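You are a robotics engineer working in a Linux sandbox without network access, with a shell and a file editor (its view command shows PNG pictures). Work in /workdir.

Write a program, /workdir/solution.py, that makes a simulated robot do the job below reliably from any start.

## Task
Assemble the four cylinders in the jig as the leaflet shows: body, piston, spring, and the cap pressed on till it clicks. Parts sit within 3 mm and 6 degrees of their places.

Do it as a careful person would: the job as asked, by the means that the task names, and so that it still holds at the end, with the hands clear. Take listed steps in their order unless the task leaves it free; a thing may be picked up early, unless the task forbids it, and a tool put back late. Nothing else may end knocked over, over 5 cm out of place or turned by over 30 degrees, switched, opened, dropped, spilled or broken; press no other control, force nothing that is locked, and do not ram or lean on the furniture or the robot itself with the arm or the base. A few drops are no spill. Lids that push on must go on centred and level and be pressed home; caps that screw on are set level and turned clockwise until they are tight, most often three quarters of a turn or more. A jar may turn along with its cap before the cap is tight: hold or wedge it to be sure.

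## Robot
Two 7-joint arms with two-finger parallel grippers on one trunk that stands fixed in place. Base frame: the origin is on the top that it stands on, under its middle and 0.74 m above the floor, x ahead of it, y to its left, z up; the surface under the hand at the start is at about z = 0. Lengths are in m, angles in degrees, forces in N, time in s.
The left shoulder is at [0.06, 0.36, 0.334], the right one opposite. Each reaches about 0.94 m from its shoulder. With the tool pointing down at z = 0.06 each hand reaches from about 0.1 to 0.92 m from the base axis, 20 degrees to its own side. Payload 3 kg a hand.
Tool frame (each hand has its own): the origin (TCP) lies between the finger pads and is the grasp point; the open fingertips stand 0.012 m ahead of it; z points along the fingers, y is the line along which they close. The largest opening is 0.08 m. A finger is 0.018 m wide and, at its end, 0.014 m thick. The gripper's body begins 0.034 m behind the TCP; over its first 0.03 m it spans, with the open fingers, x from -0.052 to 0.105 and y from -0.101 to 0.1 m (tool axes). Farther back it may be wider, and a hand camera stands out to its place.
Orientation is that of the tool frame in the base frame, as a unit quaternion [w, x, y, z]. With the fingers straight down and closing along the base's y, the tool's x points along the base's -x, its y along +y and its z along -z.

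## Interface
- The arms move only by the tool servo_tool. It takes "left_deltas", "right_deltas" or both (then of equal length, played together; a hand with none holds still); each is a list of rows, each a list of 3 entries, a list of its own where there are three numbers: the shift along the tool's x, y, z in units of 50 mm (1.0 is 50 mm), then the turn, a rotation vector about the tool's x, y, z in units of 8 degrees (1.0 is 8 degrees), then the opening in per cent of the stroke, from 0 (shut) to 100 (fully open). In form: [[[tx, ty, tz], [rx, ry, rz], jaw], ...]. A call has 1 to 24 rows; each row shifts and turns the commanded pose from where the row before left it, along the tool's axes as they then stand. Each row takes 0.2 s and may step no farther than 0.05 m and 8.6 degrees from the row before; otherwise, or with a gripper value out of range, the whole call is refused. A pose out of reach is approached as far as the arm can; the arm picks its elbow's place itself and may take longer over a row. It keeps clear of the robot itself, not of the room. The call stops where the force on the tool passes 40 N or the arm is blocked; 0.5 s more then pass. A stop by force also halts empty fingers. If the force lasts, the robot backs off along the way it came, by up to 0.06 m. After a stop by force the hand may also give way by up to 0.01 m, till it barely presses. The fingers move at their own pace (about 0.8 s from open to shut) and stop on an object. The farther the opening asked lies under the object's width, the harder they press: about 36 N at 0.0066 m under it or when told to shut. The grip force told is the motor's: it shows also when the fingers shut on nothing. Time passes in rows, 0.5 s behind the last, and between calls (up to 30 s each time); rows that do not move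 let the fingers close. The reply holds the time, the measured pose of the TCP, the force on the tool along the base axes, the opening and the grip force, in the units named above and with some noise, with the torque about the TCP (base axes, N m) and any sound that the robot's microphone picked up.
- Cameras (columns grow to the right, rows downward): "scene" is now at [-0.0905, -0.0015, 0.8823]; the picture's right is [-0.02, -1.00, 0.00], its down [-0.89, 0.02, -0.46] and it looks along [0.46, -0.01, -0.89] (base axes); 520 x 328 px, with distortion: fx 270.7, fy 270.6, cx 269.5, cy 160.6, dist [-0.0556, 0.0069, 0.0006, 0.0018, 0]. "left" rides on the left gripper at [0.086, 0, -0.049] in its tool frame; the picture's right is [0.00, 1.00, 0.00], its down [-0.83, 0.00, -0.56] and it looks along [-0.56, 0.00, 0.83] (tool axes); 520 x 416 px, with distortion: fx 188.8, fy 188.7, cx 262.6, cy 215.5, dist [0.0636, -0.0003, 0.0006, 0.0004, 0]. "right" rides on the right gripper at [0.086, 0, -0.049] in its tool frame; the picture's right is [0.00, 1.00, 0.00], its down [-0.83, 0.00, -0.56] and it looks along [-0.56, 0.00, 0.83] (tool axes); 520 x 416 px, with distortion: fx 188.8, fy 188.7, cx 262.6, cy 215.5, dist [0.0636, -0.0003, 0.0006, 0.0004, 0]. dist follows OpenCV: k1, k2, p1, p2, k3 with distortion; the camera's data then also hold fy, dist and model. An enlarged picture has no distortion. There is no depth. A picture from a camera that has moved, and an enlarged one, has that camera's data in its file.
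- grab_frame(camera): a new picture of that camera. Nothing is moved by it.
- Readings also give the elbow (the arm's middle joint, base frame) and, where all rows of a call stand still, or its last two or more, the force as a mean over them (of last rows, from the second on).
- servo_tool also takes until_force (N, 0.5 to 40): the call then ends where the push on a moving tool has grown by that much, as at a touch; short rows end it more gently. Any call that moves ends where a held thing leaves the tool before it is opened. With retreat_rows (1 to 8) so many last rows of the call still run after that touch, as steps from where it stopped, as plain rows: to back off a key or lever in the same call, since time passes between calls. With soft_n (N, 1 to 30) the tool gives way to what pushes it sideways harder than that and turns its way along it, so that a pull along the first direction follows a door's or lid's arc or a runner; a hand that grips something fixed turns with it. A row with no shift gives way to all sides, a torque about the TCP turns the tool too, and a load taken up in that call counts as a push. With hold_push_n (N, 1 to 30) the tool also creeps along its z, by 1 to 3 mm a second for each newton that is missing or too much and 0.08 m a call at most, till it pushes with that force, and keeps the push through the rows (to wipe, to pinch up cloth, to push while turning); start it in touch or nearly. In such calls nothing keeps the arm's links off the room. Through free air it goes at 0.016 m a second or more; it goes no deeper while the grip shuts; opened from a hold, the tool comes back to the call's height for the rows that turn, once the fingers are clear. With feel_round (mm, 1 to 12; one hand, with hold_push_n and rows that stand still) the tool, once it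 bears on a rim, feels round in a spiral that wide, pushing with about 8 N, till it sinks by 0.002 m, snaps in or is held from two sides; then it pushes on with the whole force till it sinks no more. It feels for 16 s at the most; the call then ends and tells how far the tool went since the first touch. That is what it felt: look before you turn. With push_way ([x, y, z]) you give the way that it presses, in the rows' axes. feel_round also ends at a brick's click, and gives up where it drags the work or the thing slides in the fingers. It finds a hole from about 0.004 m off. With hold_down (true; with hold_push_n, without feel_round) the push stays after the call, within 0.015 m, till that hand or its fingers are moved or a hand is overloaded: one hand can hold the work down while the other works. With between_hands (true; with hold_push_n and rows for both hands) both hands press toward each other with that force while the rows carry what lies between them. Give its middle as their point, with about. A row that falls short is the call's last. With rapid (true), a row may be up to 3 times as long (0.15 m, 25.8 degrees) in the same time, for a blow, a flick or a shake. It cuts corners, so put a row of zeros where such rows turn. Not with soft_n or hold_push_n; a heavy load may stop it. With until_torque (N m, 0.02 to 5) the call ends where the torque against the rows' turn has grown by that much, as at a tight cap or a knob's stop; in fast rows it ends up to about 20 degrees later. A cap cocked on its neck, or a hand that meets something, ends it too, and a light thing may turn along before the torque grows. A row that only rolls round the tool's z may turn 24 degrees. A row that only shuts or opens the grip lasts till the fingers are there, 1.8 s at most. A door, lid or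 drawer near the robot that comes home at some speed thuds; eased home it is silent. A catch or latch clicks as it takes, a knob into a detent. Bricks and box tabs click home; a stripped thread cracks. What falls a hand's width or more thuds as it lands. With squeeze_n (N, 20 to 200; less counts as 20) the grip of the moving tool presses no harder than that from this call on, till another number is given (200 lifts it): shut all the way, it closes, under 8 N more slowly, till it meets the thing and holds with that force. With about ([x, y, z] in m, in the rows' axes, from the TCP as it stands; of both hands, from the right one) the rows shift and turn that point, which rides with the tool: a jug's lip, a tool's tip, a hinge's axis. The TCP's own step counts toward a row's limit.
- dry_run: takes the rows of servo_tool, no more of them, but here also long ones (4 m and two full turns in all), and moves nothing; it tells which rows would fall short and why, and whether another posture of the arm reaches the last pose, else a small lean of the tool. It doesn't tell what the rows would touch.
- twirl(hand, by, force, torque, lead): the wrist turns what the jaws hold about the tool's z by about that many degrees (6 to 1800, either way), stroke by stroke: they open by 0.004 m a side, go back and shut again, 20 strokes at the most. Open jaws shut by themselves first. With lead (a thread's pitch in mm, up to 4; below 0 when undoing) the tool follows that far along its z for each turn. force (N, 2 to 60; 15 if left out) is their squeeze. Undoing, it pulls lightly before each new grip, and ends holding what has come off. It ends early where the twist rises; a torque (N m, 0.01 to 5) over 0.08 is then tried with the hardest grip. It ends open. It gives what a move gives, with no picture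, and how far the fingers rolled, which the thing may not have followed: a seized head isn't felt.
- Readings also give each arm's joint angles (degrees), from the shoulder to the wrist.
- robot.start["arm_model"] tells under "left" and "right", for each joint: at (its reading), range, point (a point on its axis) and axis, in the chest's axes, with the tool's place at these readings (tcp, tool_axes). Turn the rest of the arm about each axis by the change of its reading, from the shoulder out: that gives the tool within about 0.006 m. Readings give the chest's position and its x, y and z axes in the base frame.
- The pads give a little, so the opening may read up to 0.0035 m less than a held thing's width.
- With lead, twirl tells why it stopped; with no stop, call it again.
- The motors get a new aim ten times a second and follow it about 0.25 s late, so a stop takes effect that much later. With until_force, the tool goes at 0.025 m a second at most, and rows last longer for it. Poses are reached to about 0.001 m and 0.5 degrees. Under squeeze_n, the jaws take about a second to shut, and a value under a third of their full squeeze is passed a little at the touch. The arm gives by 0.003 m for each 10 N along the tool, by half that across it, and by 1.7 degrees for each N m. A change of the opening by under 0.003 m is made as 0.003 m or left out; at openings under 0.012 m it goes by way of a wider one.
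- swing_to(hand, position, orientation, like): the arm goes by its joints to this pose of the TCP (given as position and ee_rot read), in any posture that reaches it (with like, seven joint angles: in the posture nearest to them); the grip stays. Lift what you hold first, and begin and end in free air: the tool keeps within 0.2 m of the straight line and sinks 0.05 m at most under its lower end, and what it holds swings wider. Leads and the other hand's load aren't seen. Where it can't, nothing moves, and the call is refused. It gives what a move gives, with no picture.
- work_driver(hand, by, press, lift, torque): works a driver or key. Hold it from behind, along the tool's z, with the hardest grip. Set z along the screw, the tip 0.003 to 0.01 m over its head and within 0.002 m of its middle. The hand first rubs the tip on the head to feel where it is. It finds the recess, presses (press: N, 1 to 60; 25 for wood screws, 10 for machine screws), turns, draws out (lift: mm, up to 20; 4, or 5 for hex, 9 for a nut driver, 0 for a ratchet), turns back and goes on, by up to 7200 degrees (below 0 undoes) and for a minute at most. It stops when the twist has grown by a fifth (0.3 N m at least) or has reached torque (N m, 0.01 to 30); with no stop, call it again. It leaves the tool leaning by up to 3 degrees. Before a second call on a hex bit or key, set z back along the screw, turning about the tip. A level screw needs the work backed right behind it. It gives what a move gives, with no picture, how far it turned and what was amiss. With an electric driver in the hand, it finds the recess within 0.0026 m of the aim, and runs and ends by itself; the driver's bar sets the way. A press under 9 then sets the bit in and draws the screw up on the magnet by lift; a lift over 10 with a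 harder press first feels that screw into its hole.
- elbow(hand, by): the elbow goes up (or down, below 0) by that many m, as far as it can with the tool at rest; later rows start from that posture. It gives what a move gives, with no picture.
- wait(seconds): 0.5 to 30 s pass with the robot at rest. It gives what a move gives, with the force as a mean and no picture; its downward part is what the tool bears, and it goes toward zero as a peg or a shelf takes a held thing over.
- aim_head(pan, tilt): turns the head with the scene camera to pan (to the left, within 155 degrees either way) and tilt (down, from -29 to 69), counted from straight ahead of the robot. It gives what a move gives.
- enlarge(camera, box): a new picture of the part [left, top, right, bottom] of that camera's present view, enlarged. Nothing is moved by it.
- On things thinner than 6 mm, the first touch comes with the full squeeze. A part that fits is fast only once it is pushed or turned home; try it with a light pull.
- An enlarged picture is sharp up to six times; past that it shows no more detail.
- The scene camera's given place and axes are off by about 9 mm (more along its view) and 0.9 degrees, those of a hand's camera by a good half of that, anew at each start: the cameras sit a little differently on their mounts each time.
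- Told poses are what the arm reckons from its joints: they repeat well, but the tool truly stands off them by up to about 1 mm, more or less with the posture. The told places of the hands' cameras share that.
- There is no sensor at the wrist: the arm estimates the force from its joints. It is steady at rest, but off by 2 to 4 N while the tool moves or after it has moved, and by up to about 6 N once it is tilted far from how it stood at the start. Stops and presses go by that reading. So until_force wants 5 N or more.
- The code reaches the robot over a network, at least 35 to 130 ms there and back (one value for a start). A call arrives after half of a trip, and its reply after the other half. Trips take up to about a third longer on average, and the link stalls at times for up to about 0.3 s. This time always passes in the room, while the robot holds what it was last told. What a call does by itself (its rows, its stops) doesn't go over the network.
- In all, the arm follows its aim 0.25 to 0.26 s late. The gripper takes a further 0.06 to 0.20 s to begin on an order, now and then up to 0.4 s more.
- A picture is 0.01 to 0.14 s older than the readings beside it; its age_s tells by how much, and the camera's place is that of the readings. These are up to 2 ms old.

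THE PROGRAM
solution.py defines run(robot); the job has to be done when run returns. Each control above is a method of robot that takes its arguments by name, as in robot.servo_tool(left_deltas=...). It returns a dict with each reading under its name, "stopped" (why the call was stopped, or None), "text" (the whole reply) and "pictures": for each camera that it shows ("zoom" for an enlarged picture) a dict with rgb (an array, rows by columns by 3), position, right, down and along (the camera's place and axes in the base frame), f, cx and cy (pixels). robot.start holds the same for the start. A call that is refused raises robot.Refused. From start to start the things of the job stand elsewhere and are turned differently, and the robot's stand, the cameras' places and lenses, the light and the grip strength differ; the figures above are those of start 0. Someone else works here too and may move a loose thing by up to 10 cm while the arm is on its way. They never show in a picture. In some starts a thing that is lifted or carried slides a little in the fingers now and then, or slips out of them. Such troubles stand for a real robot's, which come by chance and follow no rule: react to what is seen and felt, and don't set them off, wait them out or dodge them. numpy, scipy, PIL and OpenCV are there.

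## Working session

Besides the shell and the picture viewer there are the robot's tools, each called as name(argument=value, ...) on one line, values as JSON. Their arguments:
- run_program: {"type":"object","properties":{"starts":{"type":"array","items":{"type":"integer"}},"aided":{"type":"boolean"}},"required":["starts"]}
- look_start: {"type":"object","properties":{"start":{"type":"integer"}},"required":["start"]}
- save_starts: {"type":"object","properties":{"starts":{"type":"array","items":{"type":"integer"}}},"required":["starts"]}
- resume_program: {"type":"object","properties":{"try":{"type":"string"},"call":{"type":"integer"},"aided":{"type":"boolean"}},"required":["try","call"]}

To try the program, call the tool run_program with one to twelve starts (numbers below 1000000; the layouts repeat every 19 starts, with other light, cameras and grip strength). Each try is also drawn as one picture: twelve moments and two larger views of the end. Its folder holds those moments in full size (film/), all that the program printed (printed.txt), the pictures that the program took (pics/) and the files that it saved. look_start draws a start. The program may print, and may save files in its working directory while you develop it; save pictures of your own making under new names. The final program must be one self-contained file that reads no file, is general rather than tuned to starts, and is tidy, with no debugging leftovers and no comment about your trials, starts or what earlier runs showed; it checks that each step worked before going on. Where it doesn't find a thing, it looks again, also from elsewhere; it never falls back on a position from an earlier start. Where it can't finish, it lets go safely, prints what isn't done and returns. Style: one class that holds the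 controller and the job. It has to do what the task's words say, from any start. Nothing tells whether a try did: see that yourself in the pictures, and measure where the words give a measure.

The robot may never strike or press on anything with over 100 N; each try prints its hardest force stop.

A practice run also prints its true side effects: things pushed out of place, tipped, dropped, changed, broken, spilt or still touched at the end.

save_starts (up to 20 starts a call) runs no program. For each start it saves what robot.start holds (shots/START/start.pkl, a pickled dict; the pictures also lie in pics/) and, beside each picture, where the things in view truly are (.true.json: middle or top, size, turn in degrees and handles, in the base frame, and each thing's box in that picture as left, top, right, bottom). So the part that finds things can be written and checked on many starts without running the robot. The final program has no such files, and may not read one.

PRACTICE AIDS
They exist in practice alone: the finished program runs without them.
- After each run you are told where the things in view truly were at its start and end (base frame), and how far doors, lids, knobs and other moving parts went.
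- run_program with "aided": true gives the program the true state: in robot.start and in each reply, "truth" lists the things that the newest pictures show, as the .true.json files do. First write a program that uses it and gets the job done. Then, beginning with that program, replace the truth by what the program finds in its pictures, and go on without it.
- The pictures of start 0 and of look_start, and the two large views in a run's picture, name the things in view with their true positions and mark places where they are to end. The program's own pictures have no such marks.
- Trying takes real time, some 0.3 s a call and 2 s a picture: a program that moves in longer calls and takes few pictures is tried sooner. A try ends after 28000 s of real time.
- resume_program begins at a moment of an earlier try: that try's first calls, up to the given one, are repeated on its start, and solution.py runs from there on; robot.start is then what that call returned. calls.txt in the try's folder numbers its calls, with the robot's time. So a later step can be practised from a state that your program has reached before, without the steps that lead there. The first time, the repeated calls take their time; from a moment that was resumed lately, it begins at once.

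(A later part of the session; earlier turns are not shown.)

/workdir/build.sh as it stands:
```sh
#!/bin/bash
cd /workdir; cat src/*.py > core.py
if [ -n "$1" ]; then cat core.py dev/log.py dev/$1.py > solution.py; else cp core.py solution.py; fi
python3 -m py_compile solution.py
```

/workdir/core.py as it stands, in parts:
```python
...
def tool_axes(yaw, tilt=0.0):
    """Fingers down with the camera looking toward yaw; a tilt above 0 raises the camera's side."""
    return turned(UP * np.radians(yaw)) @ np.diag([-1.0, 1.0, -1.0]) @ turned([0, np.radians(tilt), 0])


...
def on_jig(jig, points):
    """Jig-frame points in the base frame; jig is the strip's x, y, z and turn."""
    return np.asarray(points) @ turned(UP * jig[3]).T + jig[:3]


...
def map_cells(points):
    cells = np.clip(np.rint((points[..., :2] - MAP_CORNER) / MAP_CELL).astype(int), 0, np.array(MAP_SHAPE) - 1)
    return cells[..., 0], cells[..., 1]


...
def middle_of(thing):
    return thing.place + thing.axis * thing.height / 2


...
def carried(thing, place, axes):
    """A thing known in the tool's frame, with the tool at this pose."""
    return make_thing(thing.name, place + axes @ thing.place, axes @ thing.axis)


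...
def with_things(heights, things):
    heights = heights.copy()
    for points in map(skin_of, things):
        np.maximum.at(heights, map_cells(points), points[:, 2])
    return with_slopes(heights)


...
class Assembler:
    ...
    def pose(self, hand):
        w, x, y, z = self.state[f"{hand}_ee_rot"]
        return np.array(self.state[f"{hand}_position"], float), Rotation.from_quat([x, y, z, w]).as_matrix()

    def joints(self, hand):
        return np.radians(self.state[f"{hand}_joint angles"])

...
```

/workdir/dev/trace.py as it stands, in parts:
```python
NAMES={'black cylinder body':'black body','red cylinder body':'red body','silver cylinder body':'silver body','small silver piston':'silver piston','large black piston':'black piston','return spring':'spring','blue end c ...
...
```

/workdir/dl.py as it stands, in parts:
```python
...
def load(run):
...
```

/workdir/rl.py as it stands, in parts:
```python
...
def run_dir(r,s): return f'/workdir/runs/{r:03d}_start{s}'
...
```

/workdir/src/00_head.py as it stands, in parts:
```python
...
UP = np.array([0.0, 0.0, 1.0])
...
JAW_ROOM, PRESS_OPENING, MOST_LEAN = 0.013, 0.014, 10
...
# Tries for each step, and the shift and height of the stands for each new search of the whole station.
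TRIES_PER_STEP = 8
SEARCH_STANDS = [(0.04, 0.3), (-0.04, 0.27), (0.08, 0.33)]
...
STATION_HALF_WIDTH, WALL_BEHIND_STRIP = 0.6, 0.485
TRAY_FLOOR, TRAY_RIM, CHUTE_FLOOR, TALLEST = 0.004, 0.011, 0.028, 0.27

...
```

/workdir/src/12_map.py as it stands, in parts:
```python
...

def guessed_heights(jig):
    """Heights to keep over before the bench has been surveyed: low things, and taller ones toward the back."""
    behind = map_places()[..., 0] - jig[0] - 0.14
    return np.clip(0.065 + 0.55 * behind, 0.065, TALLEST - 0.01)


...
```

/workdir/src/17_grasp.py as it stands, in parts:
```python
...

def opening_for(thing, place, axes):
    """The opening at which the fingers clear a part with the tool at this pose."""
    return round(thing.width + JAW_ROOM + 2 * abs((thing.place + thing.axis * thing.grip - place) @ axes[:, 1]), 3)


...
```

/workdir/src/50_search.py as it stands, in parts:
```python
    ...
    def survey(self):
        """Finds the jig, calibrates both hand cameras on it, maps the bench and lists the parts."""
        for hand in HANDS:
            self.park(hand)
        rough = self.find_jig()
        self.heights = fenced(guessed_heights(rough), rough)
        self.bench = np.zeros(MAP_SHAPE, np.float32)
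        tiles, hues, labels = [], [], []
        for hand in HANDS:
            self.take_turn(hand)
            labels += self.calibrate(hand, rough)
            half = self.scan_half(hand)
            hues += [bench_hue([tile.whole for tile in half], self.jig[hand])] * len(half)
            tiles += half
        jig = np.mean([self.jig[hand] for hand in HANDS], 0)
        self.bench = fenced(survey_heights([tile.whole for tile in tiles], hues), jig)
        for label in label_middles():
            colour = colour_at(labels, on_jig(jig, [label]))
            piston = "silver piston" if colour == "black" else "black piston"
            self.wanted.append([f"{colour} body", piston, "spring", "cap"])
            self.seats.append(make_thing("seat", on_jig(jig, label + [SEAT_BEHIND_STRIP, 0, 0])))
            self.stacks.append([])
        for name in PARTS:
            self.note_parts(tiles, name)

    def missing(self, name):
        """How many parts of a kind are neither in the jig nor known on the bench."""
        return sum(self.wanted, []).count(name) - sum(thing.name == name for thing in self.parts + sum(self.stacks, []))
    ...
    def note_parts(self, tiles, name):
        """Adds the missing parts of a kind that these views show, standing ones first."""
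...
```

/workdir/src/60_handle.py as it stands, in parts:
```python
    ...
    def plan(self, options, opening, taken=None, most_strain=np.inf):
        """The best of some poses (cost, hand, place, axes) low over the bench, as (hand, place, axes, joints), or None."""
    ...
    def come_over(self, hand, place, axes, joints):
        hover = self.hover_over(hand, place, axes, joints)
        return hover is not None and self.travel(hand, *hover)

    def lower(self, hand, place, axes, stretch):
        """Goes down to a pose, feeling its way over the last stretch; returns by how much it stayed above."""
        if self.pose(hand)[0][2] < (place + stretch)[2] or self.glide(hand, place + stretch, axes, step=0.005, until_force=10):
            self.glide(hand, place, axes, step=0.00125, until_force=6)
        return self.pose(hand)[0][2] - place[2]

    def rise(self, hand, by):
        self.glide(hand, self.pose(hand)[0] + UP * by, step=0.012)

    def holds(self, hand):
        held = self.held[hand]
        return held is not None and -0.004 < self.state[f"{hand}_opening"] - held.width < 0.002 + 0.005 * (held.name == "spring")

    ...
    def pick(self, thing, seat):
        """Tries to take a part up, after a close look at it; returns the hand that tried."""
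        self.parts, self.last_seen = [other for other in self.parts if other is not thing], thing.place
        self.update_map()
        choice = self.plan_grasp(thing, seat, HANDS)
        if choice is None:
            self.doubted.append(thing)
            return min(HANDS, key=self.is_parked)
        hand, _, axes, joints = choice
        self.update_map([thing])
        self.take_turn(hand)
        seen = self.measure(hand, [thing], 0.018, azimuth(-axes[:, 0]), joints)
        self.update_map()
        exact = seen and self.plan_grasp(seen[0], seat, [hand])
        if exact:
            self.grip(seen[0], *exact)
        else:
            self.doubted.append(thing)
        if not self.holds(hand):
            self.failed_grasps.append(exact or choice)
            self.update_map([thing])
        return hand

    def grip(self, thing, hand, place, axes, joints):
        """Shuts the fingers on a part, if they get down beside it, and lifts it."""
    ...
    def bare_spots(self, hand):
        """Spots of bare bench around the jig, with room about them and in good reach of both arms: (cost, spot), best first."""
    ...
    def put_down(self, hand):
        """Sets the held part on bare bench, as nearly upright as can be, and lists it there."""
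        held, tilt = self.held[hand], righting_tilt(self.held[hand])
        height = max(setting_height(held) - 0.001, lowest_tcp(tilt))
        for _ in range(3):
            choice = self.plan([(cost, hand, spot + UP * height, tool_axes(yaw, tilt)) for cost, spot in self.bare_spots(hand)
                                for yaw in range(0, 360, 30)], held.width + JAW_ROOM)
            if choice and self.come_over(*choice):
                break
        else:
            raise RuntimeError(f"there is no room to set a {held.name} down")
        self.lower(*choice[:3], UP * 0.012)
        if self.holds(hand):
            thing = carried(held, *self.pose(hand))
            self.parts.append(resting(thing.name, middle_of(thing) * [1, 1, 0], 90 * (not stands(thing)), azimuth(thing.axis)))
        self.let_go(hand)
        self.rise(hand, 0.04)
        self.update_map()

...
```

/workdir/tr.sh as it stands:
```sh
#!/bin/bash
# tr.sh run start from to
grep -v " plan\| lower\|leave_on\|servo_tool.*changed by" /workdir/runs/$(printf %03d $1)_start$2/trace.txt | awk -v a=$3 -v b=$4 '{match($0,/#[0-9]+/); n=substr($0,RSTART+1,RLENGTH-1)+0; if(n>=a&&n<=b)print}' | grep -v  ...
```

```bash
cd /workdir; cat kinsim.py | head -80; python3 - <<'E'
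from rl import *
L=load(run_dir(24,2))
T={}
for l in L:
    for t in l.get('truth') or []:
        T[t['name'],round(t['centre'][0],1) if 'centre' in t else 0]=t
for k,t in T.items():
    if k[0] not in NAMES: print({a:b for a,b in t.items() if a not in('box',)})
E
```

```text
# offline planning test: kinematics only, vision stubbed with the truth
from rl import *
import core, copy
LAY=pickle.load(open('cache/layouts.pkl','rb'))
class Kin(Fake):
    def bind(s,a):
        s.a=a; s.q={h:PARKED.copy() for h in HANDS}; s.op={h:0.08 for h in HANDS}; s.n=0; s.bad=[]; s.minroom=1; s.swings=0; s.maxq4=0; s.snap=False
    def reply(s,text=''):
        r={'stopped':None,'text':text}
        for h in HANDS:
            p,R=s.a.chain(h,s.q[h])[:2]; x,y,z,w=Rotation.from_matrix(R).as_quat()
            r.update({h+'_position':p,h+'_ee_rot':[w,x,y,z],h+'_joint angles':np.degrees(s.q[h]),h+'_opening':s.op[h],h+'_ft_force':[0,0,25 if s.snap else 0]})
        return r
    def servo_tool(s,**kw):
        s.n+=1; h='left' if 'left_deltas' in kw else 'right'; p,R=s.a.chain(h,s.q[h])[:2]; text=''
        for sh,tu,jaw in kw[h+'_deltas']:
            assert np.linalg.norm(sh)<=1.0001 and np.linalg.norm(tu)*8<=8.6
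            p=p+R@np.array(sh)*0.05; R=R@turned(np.radians(np.array(tu)*8))
            q=s.a.solve(h,p,R,s.q[h])
            if q is None or s.a.overrun(h,q,0).any(): s.bad.append('reach'); return s.reply('out of reach')
            s.q[h]=q; s.maxq4=max(s.maxq4,np.degrees(q[3]))
            s.op[h]=jaw*0.0008 if jaw else (s.a.held[h].width-0.001 if s.a.held[h] else 0)
        s.snap=abs(s.op[h]-PRESS_OPENING)<1e-4 and p[2]<0.06
        return s.reply('heard: snap' if s.snap else '')
    def swing_to(s,hand,position,orientation,like):
        s.n+=1; s.swings+=1; w,x,y,z=orientation
        s.q[hand]=s.a.solve(hand,np.array(position),Rotation.from_quat([x,y,z,w]).as_matrix(),np.radians(like)); return s.reply()
class Blind(Assembler):
    def measure(self,hand,things,reach,yaw,like=None):
        ok=self.look_down(hand,middle_of(things[0]),0.16,yaw,like)
        if not ok: self.ev.append('nolook:'+short(things[0])); return None
        lens=self.lens_at(hand,*self.pose(hand)); d=lens.place-middle_of(things[0]); sl=np.linalg.norm(d[:2])/d[2]
        if sl>0.1: self.ev.append(f'slant{sl:.1f}:{things[0].name}')
        self.saved=things[0]; return things
    def line_up(self,hand,seat): return self.seats[seat].place
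    def enlarge(self,*a): return None
    def search_near(self,hand,name,point): self.ev.append('search:'+name); self.parts.append(self.picked)
    def pick(self,thing,seat): self.picked=thing; return super().pick(thing,seat)
    def put_down(self,hand):
        n=self.held[hand].name; super().put_down(hand); self.ev.append('down:'+n+short(self.parts[-1].place)+('' if stands(self.parts[-1]) else 'LYING'))
    def withdraw(self,hand): self.ev.append('withdraw'); super().withdraw(hand)
    def lower(self,hand,place,axes,stretch):
        self.log.append((hand[0],round(np.degrees(np.arcsin(axes[2,0]))),round(float(self.strain(hand,self.joints(hand))),1))); return super().lower(hand,place,axes,stretch)
core.presence=lambda *a:1
def test(s,shift=(0,0)):
    J,bench,T=LAY[s]; R=Kin(s); a=Blind(R); R.bind(a); a.state=R.reply(); a.ev=[]; a.log=[]; d=np.r_[shift,0]
    jig=J['left']+np.r_[d,0]; a.jig={h:jig for h in HANDS}
    b=np.where(bench>1,0,bench); a.bench=fenced(np.roll(b,np.rint(np.array(shift)/MAP_CELL).astype(int),(0,1)),jig)
    a.parts=[resting(NAMES[t['name']],d+np.array(t['centre'][:2]+[t['foot_top_z'][0] if t['tilt']<45 else t['centre'][2]-0.007]),t['tilt']*(t['tilt']>45),t['yaw']+90) for t in T]
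    for th in a.parts:
        if th.name=='spring': th.place+=UP*(a.floor_at(middle_of(th))-lowest(th))
    for label,colour in zip(label_middles(),('black','red','silver','black')):
        a.wanted.append([colour+' body','silver piston' if colour=='black' else 'black piston','spring','cap']); a.stacks.append([]); a.seats.append(make_thing('seat',on_jig(jig,label+[SEAT_BEHIND_STRIP,0,0])))
    a.update_map(); t0=time.time()
    try: a.assemble()
    except RuntimeError as e: a.ev.append('STOP '+str(e))
    a.finish()
    print(s,shift,[len(x) for x in a.stacks],len(a.pressed),'calls',R.n,'swings',R.swings,'q4 %.0f'%R.maxq4,'maxstrain',max(l[2] for l in a.log),'tilts',sorted(l[1] for l in a.log if l[1]),R.bad,*a.ev,'%.0fs'%(time.time()-t0),flush=True)
    return a
if __name__=='__main__':
    shift=tuple(map(float,sys.argv[1].split(',')))
    for s in map(int,sys.argv[2:]): test(s,shift)
{'name': 'spring holder', 'centre': [0.413, -0.22, 0.009], 'size': [0.21, 0.048, 0.018], 'yaw': -90.0, 'tilt': 0, 'foot_top_z': [0.0, 0.018]}
{'name': 'long green tray', 'centre': [0.398, -0.441, 0.005], 'size': [0.09, 0.26, 0.01], 'yaw': -89.0, 'tilt': 0, 'foot_top_z': [0.0, 0.01]}
{'name': 'leaflet', 'centre': [0.648, -0.296, 0.133], 'size': [0.42, 0.193, 0.265], 'yaw': -91.0, 'tilt': 0, 'foot_top_z': [0.0, 0.265]}
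{'name': 'long grey tray', 'centre': [0.348, 0.117, 0.005], 'size': [0.1, 0.24, 0.01], 'yaw': -90.0, 'tilt': 0, 'foot_top_z': [0.0, 0.01]}
{'name': 'pressure gauge', 'centre': [0.471, 0.24, 0.027], 'size': [0.04, 0.04, 0.046], 'yaw': -90.0, 'tilt': 0, 'foot_top_z': [0.004, 0.05]}
{'name': 'long white tray', 'centre': [0.333, -0.573, 0.005], 'size': [0.09, 0.29, 0.01], 'yaw': -98.0, 'tilt': 0, 'foot_top_z': [0.0, 0.01]}
{'name': 'green air coupling', 'centre': [0.472, 0.295, 0.027], 'size': [0.018, 0.018, 0.046], 'yaw': -90.0, 'tilt': 0, 'foot_top_z': [0.004, 0.05]}
{'name': 'fittings holder', 'centre': [0.472, 0.287, 0.009], 'size': [0.15, 0.076, 0.018], 'yaw': -90.0, 'tilt': 0, 'foot_top_z': [0.0, 0.018]}
{'name': 'solenoid coil', 'centre': [0.364, 0.252, 0.017], 'size': [0.024, 0.039, 0.026], 'yaw': -90.0, 'tilt': 0, 'foot_top_z': [0.004, 0.03]}
{'name': 'exhaust silencer', 'centre': [0.451, 0.342, 0.029], 'size': [0.016, 0.016, 0.05], 'yaw': -90.0, 'tilt': 0, 'foot_top_z': [0.004, 0.054]}
```

```bash
cd /workdir; cat > t66.py <<'E'
from rl import *
LAY=pickle.load(open('cache/layouts.pkl','rb'))
import json
for s in range(19):
    J,bench,T=LAY[s]; things={}
    for f in glob.glob(f'shots/{s}/**/*.true.json',recursive=True):
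        D=json.load(open(f)); D=D if isinstance(D,list) else D.get('things',D)
        for t in D: things[t['name'],tuple(t['centre'])]=t
    patches=ndimage.label(bench>0)[0]
    own=set(patches[map_cells(np.array([t['centre'] for t in T]+[on_jig(J['left'],[0.03,0,0])]))])
    out=[]
    for t in things.values():
        if t['name'] in NAMES: continue
        c=map_cells(np.array(t['centre'])); top=t['foot_top_z'][1]
        if top>bench[c]+0.007 and top>0.012: out.append(f"{t['name']}({top*1e3:.0f}{' OWN' if patches[c] in own and patches[c] else ' BARE' if not patches[c] else ''})")
    print(s,sorted(set(out)))
E
python3 t66.py
```

```text
0 []
1 ['green air coupling(50)', 'pressure gauge(50)']
2 []
3 ['pressure gauge(50)']
4 ['green air coupling(50)', 'pressure gauge(50)']
5 ['pressure gauge(50)']
6 ['pressure gauge(50)']
7 ['pressure gauge(50)', 'spring holder(18)']
8 []
9 ['pressure gauge(50)']
10 []
11 ['green air coupling(50)', 'pressure gauge(50)']
12 ['spring holder(18)']
13 ['exhaust silencer(54)', 'green air coupling(50)', 'pressure gauge(50)']
14 ['green air coupling(50)', 'pressure gauge(50)']
15 []
16 []
17 ['green air coupling(50)', 'pressure gauge(50)']
18 ['pressure gauge(50)']
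```

```bash
cd /workdir; ./tr.sh 22 11 320 345; ./tr.sh 23 4 328 350; python3 - <<'E'
from rl import *
import json
LAY=pickle.load(open('cache/layouts.pkl','rb'))
for s in range(19):
    J,bench,T=LAY[s]
    H=set()
    for f in glob.glob(f'shots/{s}/**/*.true.json',recursive=True):
        D=json.load(open(f)); D=D if isinstance(D,list) else D.get('things',D)
        H|={t['name'] for t in D if 'spring' in t['name'] and t['name'] not in NAMES}
    print(s,H,[(np.round(t['centre'][:2],2).tolist(),t['foot_top_z'][0],t['tilt']) for t in T if 'spring' in t['name']])
E
```

```text
    #329-331 t=531 measure[left, [<spring [287.8, -97.7, 0.0] UP>], 0.0180, 15.0000] -> [<spring [290.9, -99.1, 0.0] UP>] | off truth [-0.1, -0.1, -10.0] tilt 0
    #331-336 t=542 grip[<spring [290.9, -99.1, 0.0] UP>, left, [290.9, -99.1, 17.5], R(yaw 30 tilt 0)] -> None held <spring [0.2, -0.0, 17.4] ax[-0.0, 0.01, -1.0]> holds True
    #336-338 t=544 measure[left, [<silver body [298.0, 46.5, 14.0] UP>, <black piston [298.0, 46.5, 17.0] UP>], 0.0060, 29.9995] -> [<silver body [297.8, 46.8, 14.0] UP>, <black piston [297.8, 46.8, 17.0] UP>] | off truth [-0.2, -
  #336-343 t=554 insert[left, 2] -> True
#325-346 t=557 add_part[2] -> None stacks [3, 3, 3, 2] clicked []
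    #335-337 t=535 measure[left, [<spring [445.6, -213.8, 0.0] UP>], 0.0180, -120.0000] -> [<spring [445.8, -216.8, 0.0] UP>] | off truth [-0.2, -0.8, -10.0] tilt 0
    #337-342 t=545 grip[<spring [445.8, -216.8, 0.0] UP>, left, [445.8, -216.8, 17.5], R(yaw -120 tilt 0)] -> None held <spring [-0.6, 0.0, 17.5] ax[0.0, -0.0, -1.0]> holds True
    #342-344 t=547 measure[left, [<black body [297.0, -71.6, 14.0] UP>, <silver piston [297.0, -71.6, 17.0] UP>], 0.0060, -165.0005] -> [<black body [296.7, -72.1, 14.0] UP>, <silver piston [296.7, -72.1, 17.0] UP>] | off truth [-
  #342-349 t=555 insert[left, 3] -> True
#334-352 t=558 add_part[3] -> None stacks [3, 3, 3, 3] clicked []
0 set() [([0.39, 0.07], -0.003, 90), ([0.52, -0.1], 0.0, 0), ([0.39, 0.24], 0.0, 0), ([0.51, 0.03], 0.0, 0)]
1 set() [([0.52, 0.03], 0.0, 0), ([0.18, 0.0], 0.0, 0), ([0.14, -0.22], -0.003, 90), ([0.4, -0.34], -0.003, 90)]
2 set() [([0.48, -0.17], 0.0, 0), ([0.51, -0.66], 0.0, 0), ([0.44, 0.1], 0.001, 90), ([0.14, -0.02], 0.0, 0)]
3 set() [([0.49, 0.39], 0.0, 0), ([0.46, -0.09], 0.0, 0), ([0.14, -0.1], 0.0, 0), ([0.15, -0.02], 0.0, 0)]
4 set() [([0.51, 0.13], 0.0, 0), ([0.13, 0.06], 0.0, 0), ([0.16, 0.14], 0.0, 0), ([0.45, -0.22], 0.01, 0)]
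5 set() [([0.48, -0.01], 0.0, 0), ([0.57, -0.36], -0.003, 90), ([0.16, -0.0], 0.0, 0), ([0.37, -0.32], -0.003, 90)]
6 set() [([0.52, 0.18], 0.0, 0), ([0.47, -0.06], 0.0, 0), ([0.37, 0.03], 0.0, 0), ([0.31, -0.17], 0.004, 0)]
7 {'spring holder'} [([0.54, 0.28], 0.0, 0), ([0.19, 0.2], 0.0, 0), ([0.21, 0.01], 0.0, 0), ([0.36, -0.43], 0.0, 0)]
8 set() [([0.49, 0.27], 0.004, 0), ([0.42, 0.15], 0.0, 0), ([0.37, -0.06], -0.003, 90), ([0.18, 0.07], 0.0, 0)]
9 set() [([0.39, -0.06], 0.0, 0), ([0.45, 0.1], 0.0, 0), ([0.3, 0.11], 0.0, 0), ([0.13, 0.2], 0.0, 0)]
10 set() [([0.42, -0.07], 0.0, 0), ([0.48, -0.07], -0.003, 90), ([0.21, 0.04], 0.0, 0), ([0.21, -0.04], 0.0, 0)]
11 set() [([0.46, -0.13], 0.0, 0), ([0.38, -0.05], 0.0, 0), ([0.29, -0.1], 0.01, 0), ([0.36, 0.08], 0.0, 0)]
12 {'spring holder'} [([0.49, -0.18], 0.0, 0), ([0.48, -0.1], 0.0, 0), ([0.28, 0.04], 0.0, 0), ([0.17, 0.09], 0.0, 0)]
13 set() [([0.49, 0.11], 0.0, 0), ([0.3, 0.25], 0.0, 0), ([0.4, -0.05], -0.003, 90), ([0.16, -0.17], 0.0, 0)]
14 set() [([0.37, 0.0], 0.0, 0), ([0.38, 0.1], 0.0, 0), ([0.21, 0.28], 0.0, 0), ([0.22, -0.07], 0.0, 0)]
15 set() [([0.37, 0.07], 0.0, 0), ([0.39, -0.18], 0.004, 0), ([0.44, 0.21], 0.0, 0), ([0.46, 0.05], -0.003, 90)]
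16 set() [([0.58, 0.33], 0.0, 0), ([0.49, 0.03], 0.0, 0), ([0.38, 0.11], 0.0, 0), ([0.21, 0.1], 0.0, 0)]
17 set() [([0.48, 0.09], 0.0, 0), ([0.14, 0.03], 0.0, 0), ([0.34, 0.04], 0.0, 0), ([0.24, 0.2], 0.0, 0)]
18 set() [([0.5, 0.07], 0.0, 0), ([0.37, 0.26], 0.001, 90), ([0.16, -0.05], 0.0, 0), ([0.35, -0.12], 0.0, 0)]
```

```bash
cd /workdir; cp -r src src_024; python3 - <<'E'
import re
def sub(f,a,b):
    s=open(f).read(); assert s.count(a)==1,(f,a,s.count(a)); open(f,'w').write(s.replace(a,b))
sub('src/00_head.py','TRAY_FLOOR, TRAY_RIM, CHUTE_FLOOR, TALLEST = 0.004, 0.011, 0.028, 0.27','TRAY_FLOOR, TRAY_RIM, CHUTE_FLOOR, STOCK_HEIGHT, TALLEST = 0.004, 0.011, 0.028, 0.056, 0.27')
sub('src/00_head.py','TRIES_PER_STEP = 8','TRIES_PER_STEP = 12')
sub('src/12_map.py','def guessed_heights(jig):','''def with_stock(heights, things):
    """Heights in which every tray that holds none of these things is taken to be filled with other stock."""
    patches = ndimage.label(heights > 0)[0]
    used = patches[map_cells(np.array([middle_of(thing) for thing in things]))]
    others = ndimage.binary_erosion(~np.isin(patches, [0, *used]), iterations=5)
    return np.maximum(heights, np.float32(others * STOCK_HEIGHT))


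def guessed_heights(jig):''')
sub('src/50_search.py','''            self.note_parts(tiles, name)

    def missing''','''            self.note_parts(tiles, name)
        self.bench = with_stock(self.bench, self.parts + self.seats)

    def missing''')
sub('src/60_handle.py','''        for _ in range(3):
            choice = self.plan([(cost, hand, spot + UP * height, tool_axes(yaw, tilt)) for cost, spot in self.bare_spots(hand)
                                for yaw in range(0, 360, 30)], held.width + JAW_ROOM)
            if choice and self.come_over(*choice):
                break
        else:
            raise RuntimeError(f"there is no room to set a {held.name} down")
        self.lower(*choice[:3], UP * 0.012)
''','''        for allowed in (0.005, 0.01, 0.02, 0.04):
            choice = self.plan([(cost, hand, spot + UP * height, tool_axes(yaw, tilt)) for cost, spot in self.bare_spots(hand)
                                for yaw in range(0, 360, 30)], held.width + JAW_ROOM)
            if choice and self.come_over(*choice):
                if self.lower(*choice[:3], UP * 0.012) < allowed or not self.holds(hand):
                    break
                self.bumps[hand].append(self.joints(hand))
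                self.rise(hand, 0.04)
        else:
            raise RuntimeError(f"there is no room to set a {held.name} down")
''')
E
cat t61.py; grep -n "aside" src/*.py
```

```text
from rl import *
def lateral(a,p,R):
    P=p+a.hand_skin@R.T; best=0.05
    for z in np.arange(0.01,0.16,0.005):
        D=ndimage.distance_transform_edt(a.bench[330:420]<z+0.0025)*MAP_CELL-ndimage.distance_transform_edt(a.bench[330:420]>=z+0.0025)*MAP_CELL
        Q=P[abs(P[:,2]-z)<=0.0025]; i,j=map_cells(Q); k=(i>=330)&(i<420)
        if k.any(): best=min(best,D[i[k]-330,j[k]].min())
    return best
for r,s in ((23,6),(23,4),(22,15)):
    L=load(run_dir(r,s))
    for c in [c for c in calls(L,'pick') if c['args'][0].name=='spring' and c['args'][0].place[0]>0.43 and c['args'][0].place[1]>0.1][:1]:
        a=rebuild(L,c['n0'],s); th,seat=c['args']; a.parts=[t for t in a.parts if gap(t,th)>0.005]; a.update_map(); print(s,short(th))
        for k in range(4):
            t=time.time(); ch=a.plan_grasp(th,seat,HANDS); h,p,R,q=ch
            print('  ',short(list(ch)),'open',opening_for(th,p,R),'room %.3f lateral %.3f'%(a.tool_room(p,R,a.hand_skin),lateral(a,p,R)),'%.1fs'%(time.time()-t)); a.failed_grasps.append(ch)
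src/17_grasp.py:48:    sweeps = [(0.007, aside, 0) for aside in (-0.026, -0.014, 0, 0.014, 0.026) if thing.name == "spring"]
src/17_grasp.py:49:    for turn, tilt, (shift, aside, lift) in [*itertools.product(range(0, 360, 15), (0, -10, -20, 15, 30, 42), nudges),
src/17_grasp.py:58:            cost += 250 * abs(shift) + (250 if stands(thing) else 600) * lift + 20 * np.sqrt(abs(aside))
src/17_grasp.py:59:            yield cost, place + axes[:, 1] * aside, axes, held
src/50_search.py:22:        spots = [on_jig(self.jig[hand], [ahead + shift, side * (aside + shift), -STRIP_HEIGHT])
src/50_search.py:23:                 for k, aside in enumerate((0.06, 0.19, 0.32, 0.44)) for ahead in (-0.07, 0.08, 0.23)[::(-1) ** k]]
```

```bash
cd /workdir; python3 - <<'E'
def sub(f,a,b):
    s=open(f).read(); assert s.count(a)==1,(f,a,s.count(a)); open(f,'w').write(s.replace(a,b))
sub('src/60_handle.py','''                self.bumps[hand].append(self.joints(hand))
                self.rise(hand, 0.04)
''','''                self.heights = with_things(self.heights, [carried(held, *self.pose(hand))])
                self.rise(hand, 0.05)
''')
sub('src/60_handle.py','''        """Sets the held part on bare bench, as nearly upright as can be, and lists it there."""''',
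'''        """Sets the held part on bare bench, as nearly upright as can be, and lists it there; a touch too early rules a spot out."""''')
sub('src/60_handle.py','''            self.grip(seen[0], *exact)
        else:''','''            self.grip(seen[0], *exact)
            if self.holds(hand) and sweep_of(seen[0], *exact[1:3]) > 0.007:
                self.put_down(hand)
        else:''')
sub('src/60_handle.py','''        """Tries to take a part up, after a close look at it; returns the hand that tried."""''',
'''        """Tries to take a part up, after a close look at it; returns the hand that tried.

        A part that was swept into the grasp may have tipped on the way, so it is only moved into the open.
        """''')
sub('src/17_grasp.py','''def opening_for(thing, place, axes):
    """The opening at which the fingers clear a part with the tool at this pose."""
    return round(thing.width + JAW_ROOM + 2 * abs((thing.place + thing.axis * thing.grip - place) @ axes[:, 1]), 3)
''','''def sweep_of(thing, place, axes):
    """How far a finger pushes a part along when the tool shuts on it at this pose."""
    return abs((thing.place + thing.axis * thing.grip - place) @ axes[:, 1])


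def opening_for(thing, place, axes):
    return round(thing.width + JAW_ROOM + 2 * sweep_of(thing, place, axes), 3)
''')
sub('src/17_grasp.py','20 * np.sqrt(abs(aside))','30 * np.sqrt(abs(aside))')
E
./build.sh trace; ./tr.sh 24 6 305 400 200; sed -i 's/((23,6),(23,4),(22,15))/((23,6),(24,8),(22,15))/; s/a.parts=\[t for t in a.parts if gap/a.bench=with_stock(a.bench,[c for c in calls(L,"survey")][0]["parts"]+a.seats); a.parts=[t for t in a.parts if gap/; s/c\[.args.\]\[0\].place\[1\]>0.1\]/c["args"][0].place[1]>0.17]/' t61.py; python3 t61.py
```

```text
    #309-311 t=474 measure[right, [<black body [296.7, 182.7, 14.0] UP>, <silver piston [296.7, 182.7, 17.0] UP>], 0.0060, 15.0000] -> [<black body [297.2, 183.0, 14.0] UP>, <silver piston [297.2, 183
  #309-316 t=482 insert[right, 0] -> True
    #319-323 t=494 measure[right, [<spring [515.4, 183.8, 0.0] UP>], 0.0180, -135.0000] -> [<spring [514.0, 184.2, 0.0] UP>] | off truth [-1.0, 0.2, 0.0] tilt 0
  #326 servo_tool t=499.9 right p=[0.5009, 0.1738, 0.0338] F=[0.4, -0.7, -0.5] op=0.0281/0.2 q=[  71.   53.  -22.  112.   -3.  -24. -153.] stop=None ['the right forearm leant on something, up to 22 N'
  #327 servo_tool t=501.2 right p=[0.5033, 0.1758, 0.0343] F=[-0.2, -0.1, -0.3] op=0.0281/0.0 q=[  71.   54.  -22.  112.   -3.  -24. -153.] stop=stopped in row 4 (right hand): the arm was blocked (for
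  #328 servo_tool t=502.0 right p=[0.5032, 0.1752, 0.034] F=[0.0, 0.4, -0.4] op=0.0281/0.1 q=[  71.   53.  -22.  112.   -3.  -24. -153.] stop=None ['the right forearm leant on something, up to 8 N']
    #323-329 t=504 grip[<spring [514.0, 184.2, 0.0] UP>, right, [508.7, 179.7, 16.4], R(yaw -140 tilt 42)] -> None held None holds False
  #329-338 t=515 search_near[right, spring, [515.4, 183.8, 0.0]] -> None <spring [310.9, -173.3, 4.0] UP> <spring [465.2, -58.5, 0.0] UP> <spring [513.5, 184.9, 0.0] UP>
#319-338 t=515 add_part[1] -> None stacks [3, 2, 2, 2] clicked []
    #338-342 t=524 measure[right, [<spring [513.5, 184.9, 0.0] UP>], 0.0180, -150.0000] -> [<spring [514.0, 184.4, 0.0] UP>] | off truth [-1.0, 0.4, 0.0] tilt 0
    #342-348 t=534 grip[<spring [514.0, 184.4, 0.0] UP>, right, [514.0, 184.4, 20.4], R(yaw -150 tilt 30)] -> None held None holds False
  #348-357 t=545 search_near[right, spring, [513.5, 184.9, 0.0]] -> None <spring [310.9, -173.3, 4.0] UP> <spring [465.2, -58.5, 0.0] UP> <spring [513.5, 185.2, 0.0] UP>
#338-357 t=545 add_part[1] -> None stacks [3, 2, 2, 2] clicked []
    #360-363 t=559 measure[left, [<spring [513.5, 185.2, 0.0] UP>], 0.0180, -135.0000] -> [<spring [515.6, 183.2, 0.0] UP>] | off truth [0.6, -0.8, 0.0] tilt 0
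    #363-369 t=572 grip[<spring [515.6, 183.2, 0.0] UP>, left, [500.8, 188.2, 16.4], R(yaw -135 tilt 42)] -> None held <spring [-5.8, -0.0, 17.4] ax[0.67, 0.0, -0.74]> holds True
    #369-371 t=574 measure[left, [<red body [297.3, 115.1, 14.0] UP>, <black piston [297.3, 115.1, 17.0] UP>], 0.0060, -134.9518] -> [<red body [298.9, 112.7, 14.0] UP>, <black piston [298.9, 112.7, 1
  #369-376 t=581 insert[left, 1] -> True
#357-379 t=584 add_part[1] -> None stacks [3, 3, 2, 2] clicked []
    #379-381 t=589 measure[left, [<spring [465.2, -58.5, 0.0] UP>], 0.0180, -15.0000] -> [<spring [467.7, -58.9, 0.0] UP>] | off truth [0.7, 0.1, 0.0] tilt 0
    #381-387 t=601 grip[<spring [467.7, -58.9, 0.0] UP>, left, [467.7, -58.9, 13.5], R(yaw 0 tilt 0)] -> None held <spring [-0.3, 0.0, 13.4] ax[0.01, -0.0, -1.0]> holds True
    #387-389 t=602 measure[left, [<silver body [297.9, 47.1, 14.0] UP>, <black piston [297.9, 47.1, 17.0] UP>], 0.0060, -0.0007] -> [<silver body [298.6, 46.7, 14.0] UP>, <black piston [298.6, 46.7, 1
  #387-394 t=610 insert[left, 2] -> True
#379-397 t=613 add_part[2] -> None stacks [3, 3, 3, 2] clicked []
    #397-399 t=617 measure[left, [<spring [310.9, -173.3, 4.0] UP>], 0.0180, -75.0000] -> [<spring [313.7, -173.5, 4.0] UP>] | off truth [0.7, -0.5, 0.0] tilt 0
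    #399-405 t=628 grip[<spring [313.7, -173.5, 4.0] UP>, left, [313.7, -173.5, 22.9], R(yaw -75 tilt -10)] -> None held <spring [3.2, 0.0, 18.9] ax[-0.17, -0.0, -0.98]> holds True
#397-415 t=641 add_part[3] -> None stacks [3, 3, 3, 3] clicked []
6 <spring [515.8, 183.9, 0.0] ax[0.0, 0.0, 1.0]>
   [right, [515.8, 183.9, 20.4], R(yaw -150 tilt 30), q[67, 52, -18, 104, -7, -2, -144]] open 0.027 room -0.021 lateral -0.020 1.4s
   [left, [515.8, 183.9, 19.9], R(yaw 30 tilt -20), q[63, 35, -32, 143, 11, -2, 56]] open 0.027 room -0.028 lateral -0.025 0.8s
   [right, [515.8, 183.9, 20.4], R(yaw -150 tilt 30), q[67, 52, -18, 104, -7, -2, -144]] open 0.027 room -0.021 lateral -0.020 0.8s
   [left, [515.8, 183.9, 19.9], R(yaw 30 tilt -20), q[63, 35, -32, 143, 11, -2, 56]] open 0.027 room -0.028 lateral -0.025 0.9s
8 <spring [485.3, 268.1, 0.0] ax[0.0, 0.0, 1.0]>
   [left, [505.9, 285.5, 16.4], R(yaw 115 tilt 42), q[-3, 27, 5, 140, 101, 35, 20]] open 0.079 room -0.003 lateral -0.003 1.4s
   [left, [485.3, 275.1, 16.4], R(yaw 90 tilt 42), q[-1, 27, 2, 138, 75, 43, 21]] open 0.027 room 0.002 lateral 0.015 0.8s
   [left, [459.3, 275.1, 16.4], R(yaw 90 tilt 42), q[3, 25, -2, 142, 78, 44, 18]] open 0.079 room 0.002 lateral 0.015 0.8s
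   [left, [507.3, 283.6, 16.4], R(yaw 110 tilt 42), q[4, 27, -2, 139, 96, 39, 21]] open 0.079 room -0.003 lateral 0.003 0.9s
15 <spring [435.9, 208.7, 0.0] ax[0.0, 0.0, 1.0]>
   [left, [435.9, 211.7, 15.4], R(yaw -90 tilt 15), q[25, 22, -3, 146, -38, 21, -32]] open 0.027 room 0.002 lateral 0.005 1.4s
   [right, [434.4, 206.1, 15.9], R(yaw 60 tilt -20), q[55, 46, 2, 108, 2, 5, -6]] open 0.027 room 0.009 lateral 0.022 0.8s
   [right, [435.9, 208.7, 19.4], R(yaw -105 tilt 15), q[37, 49, 19, 103, -24, 17, -185]] open 0.027 room 0.001 lateral 0.005 0.9s
   [left, [435.9, 208.7, 17.5], R(yaw 90 tilt 0), q[82, 36, -46, 145, 72, 26, 61]] open 0.027 room -0.002 lateral -0.003 1.2s
```

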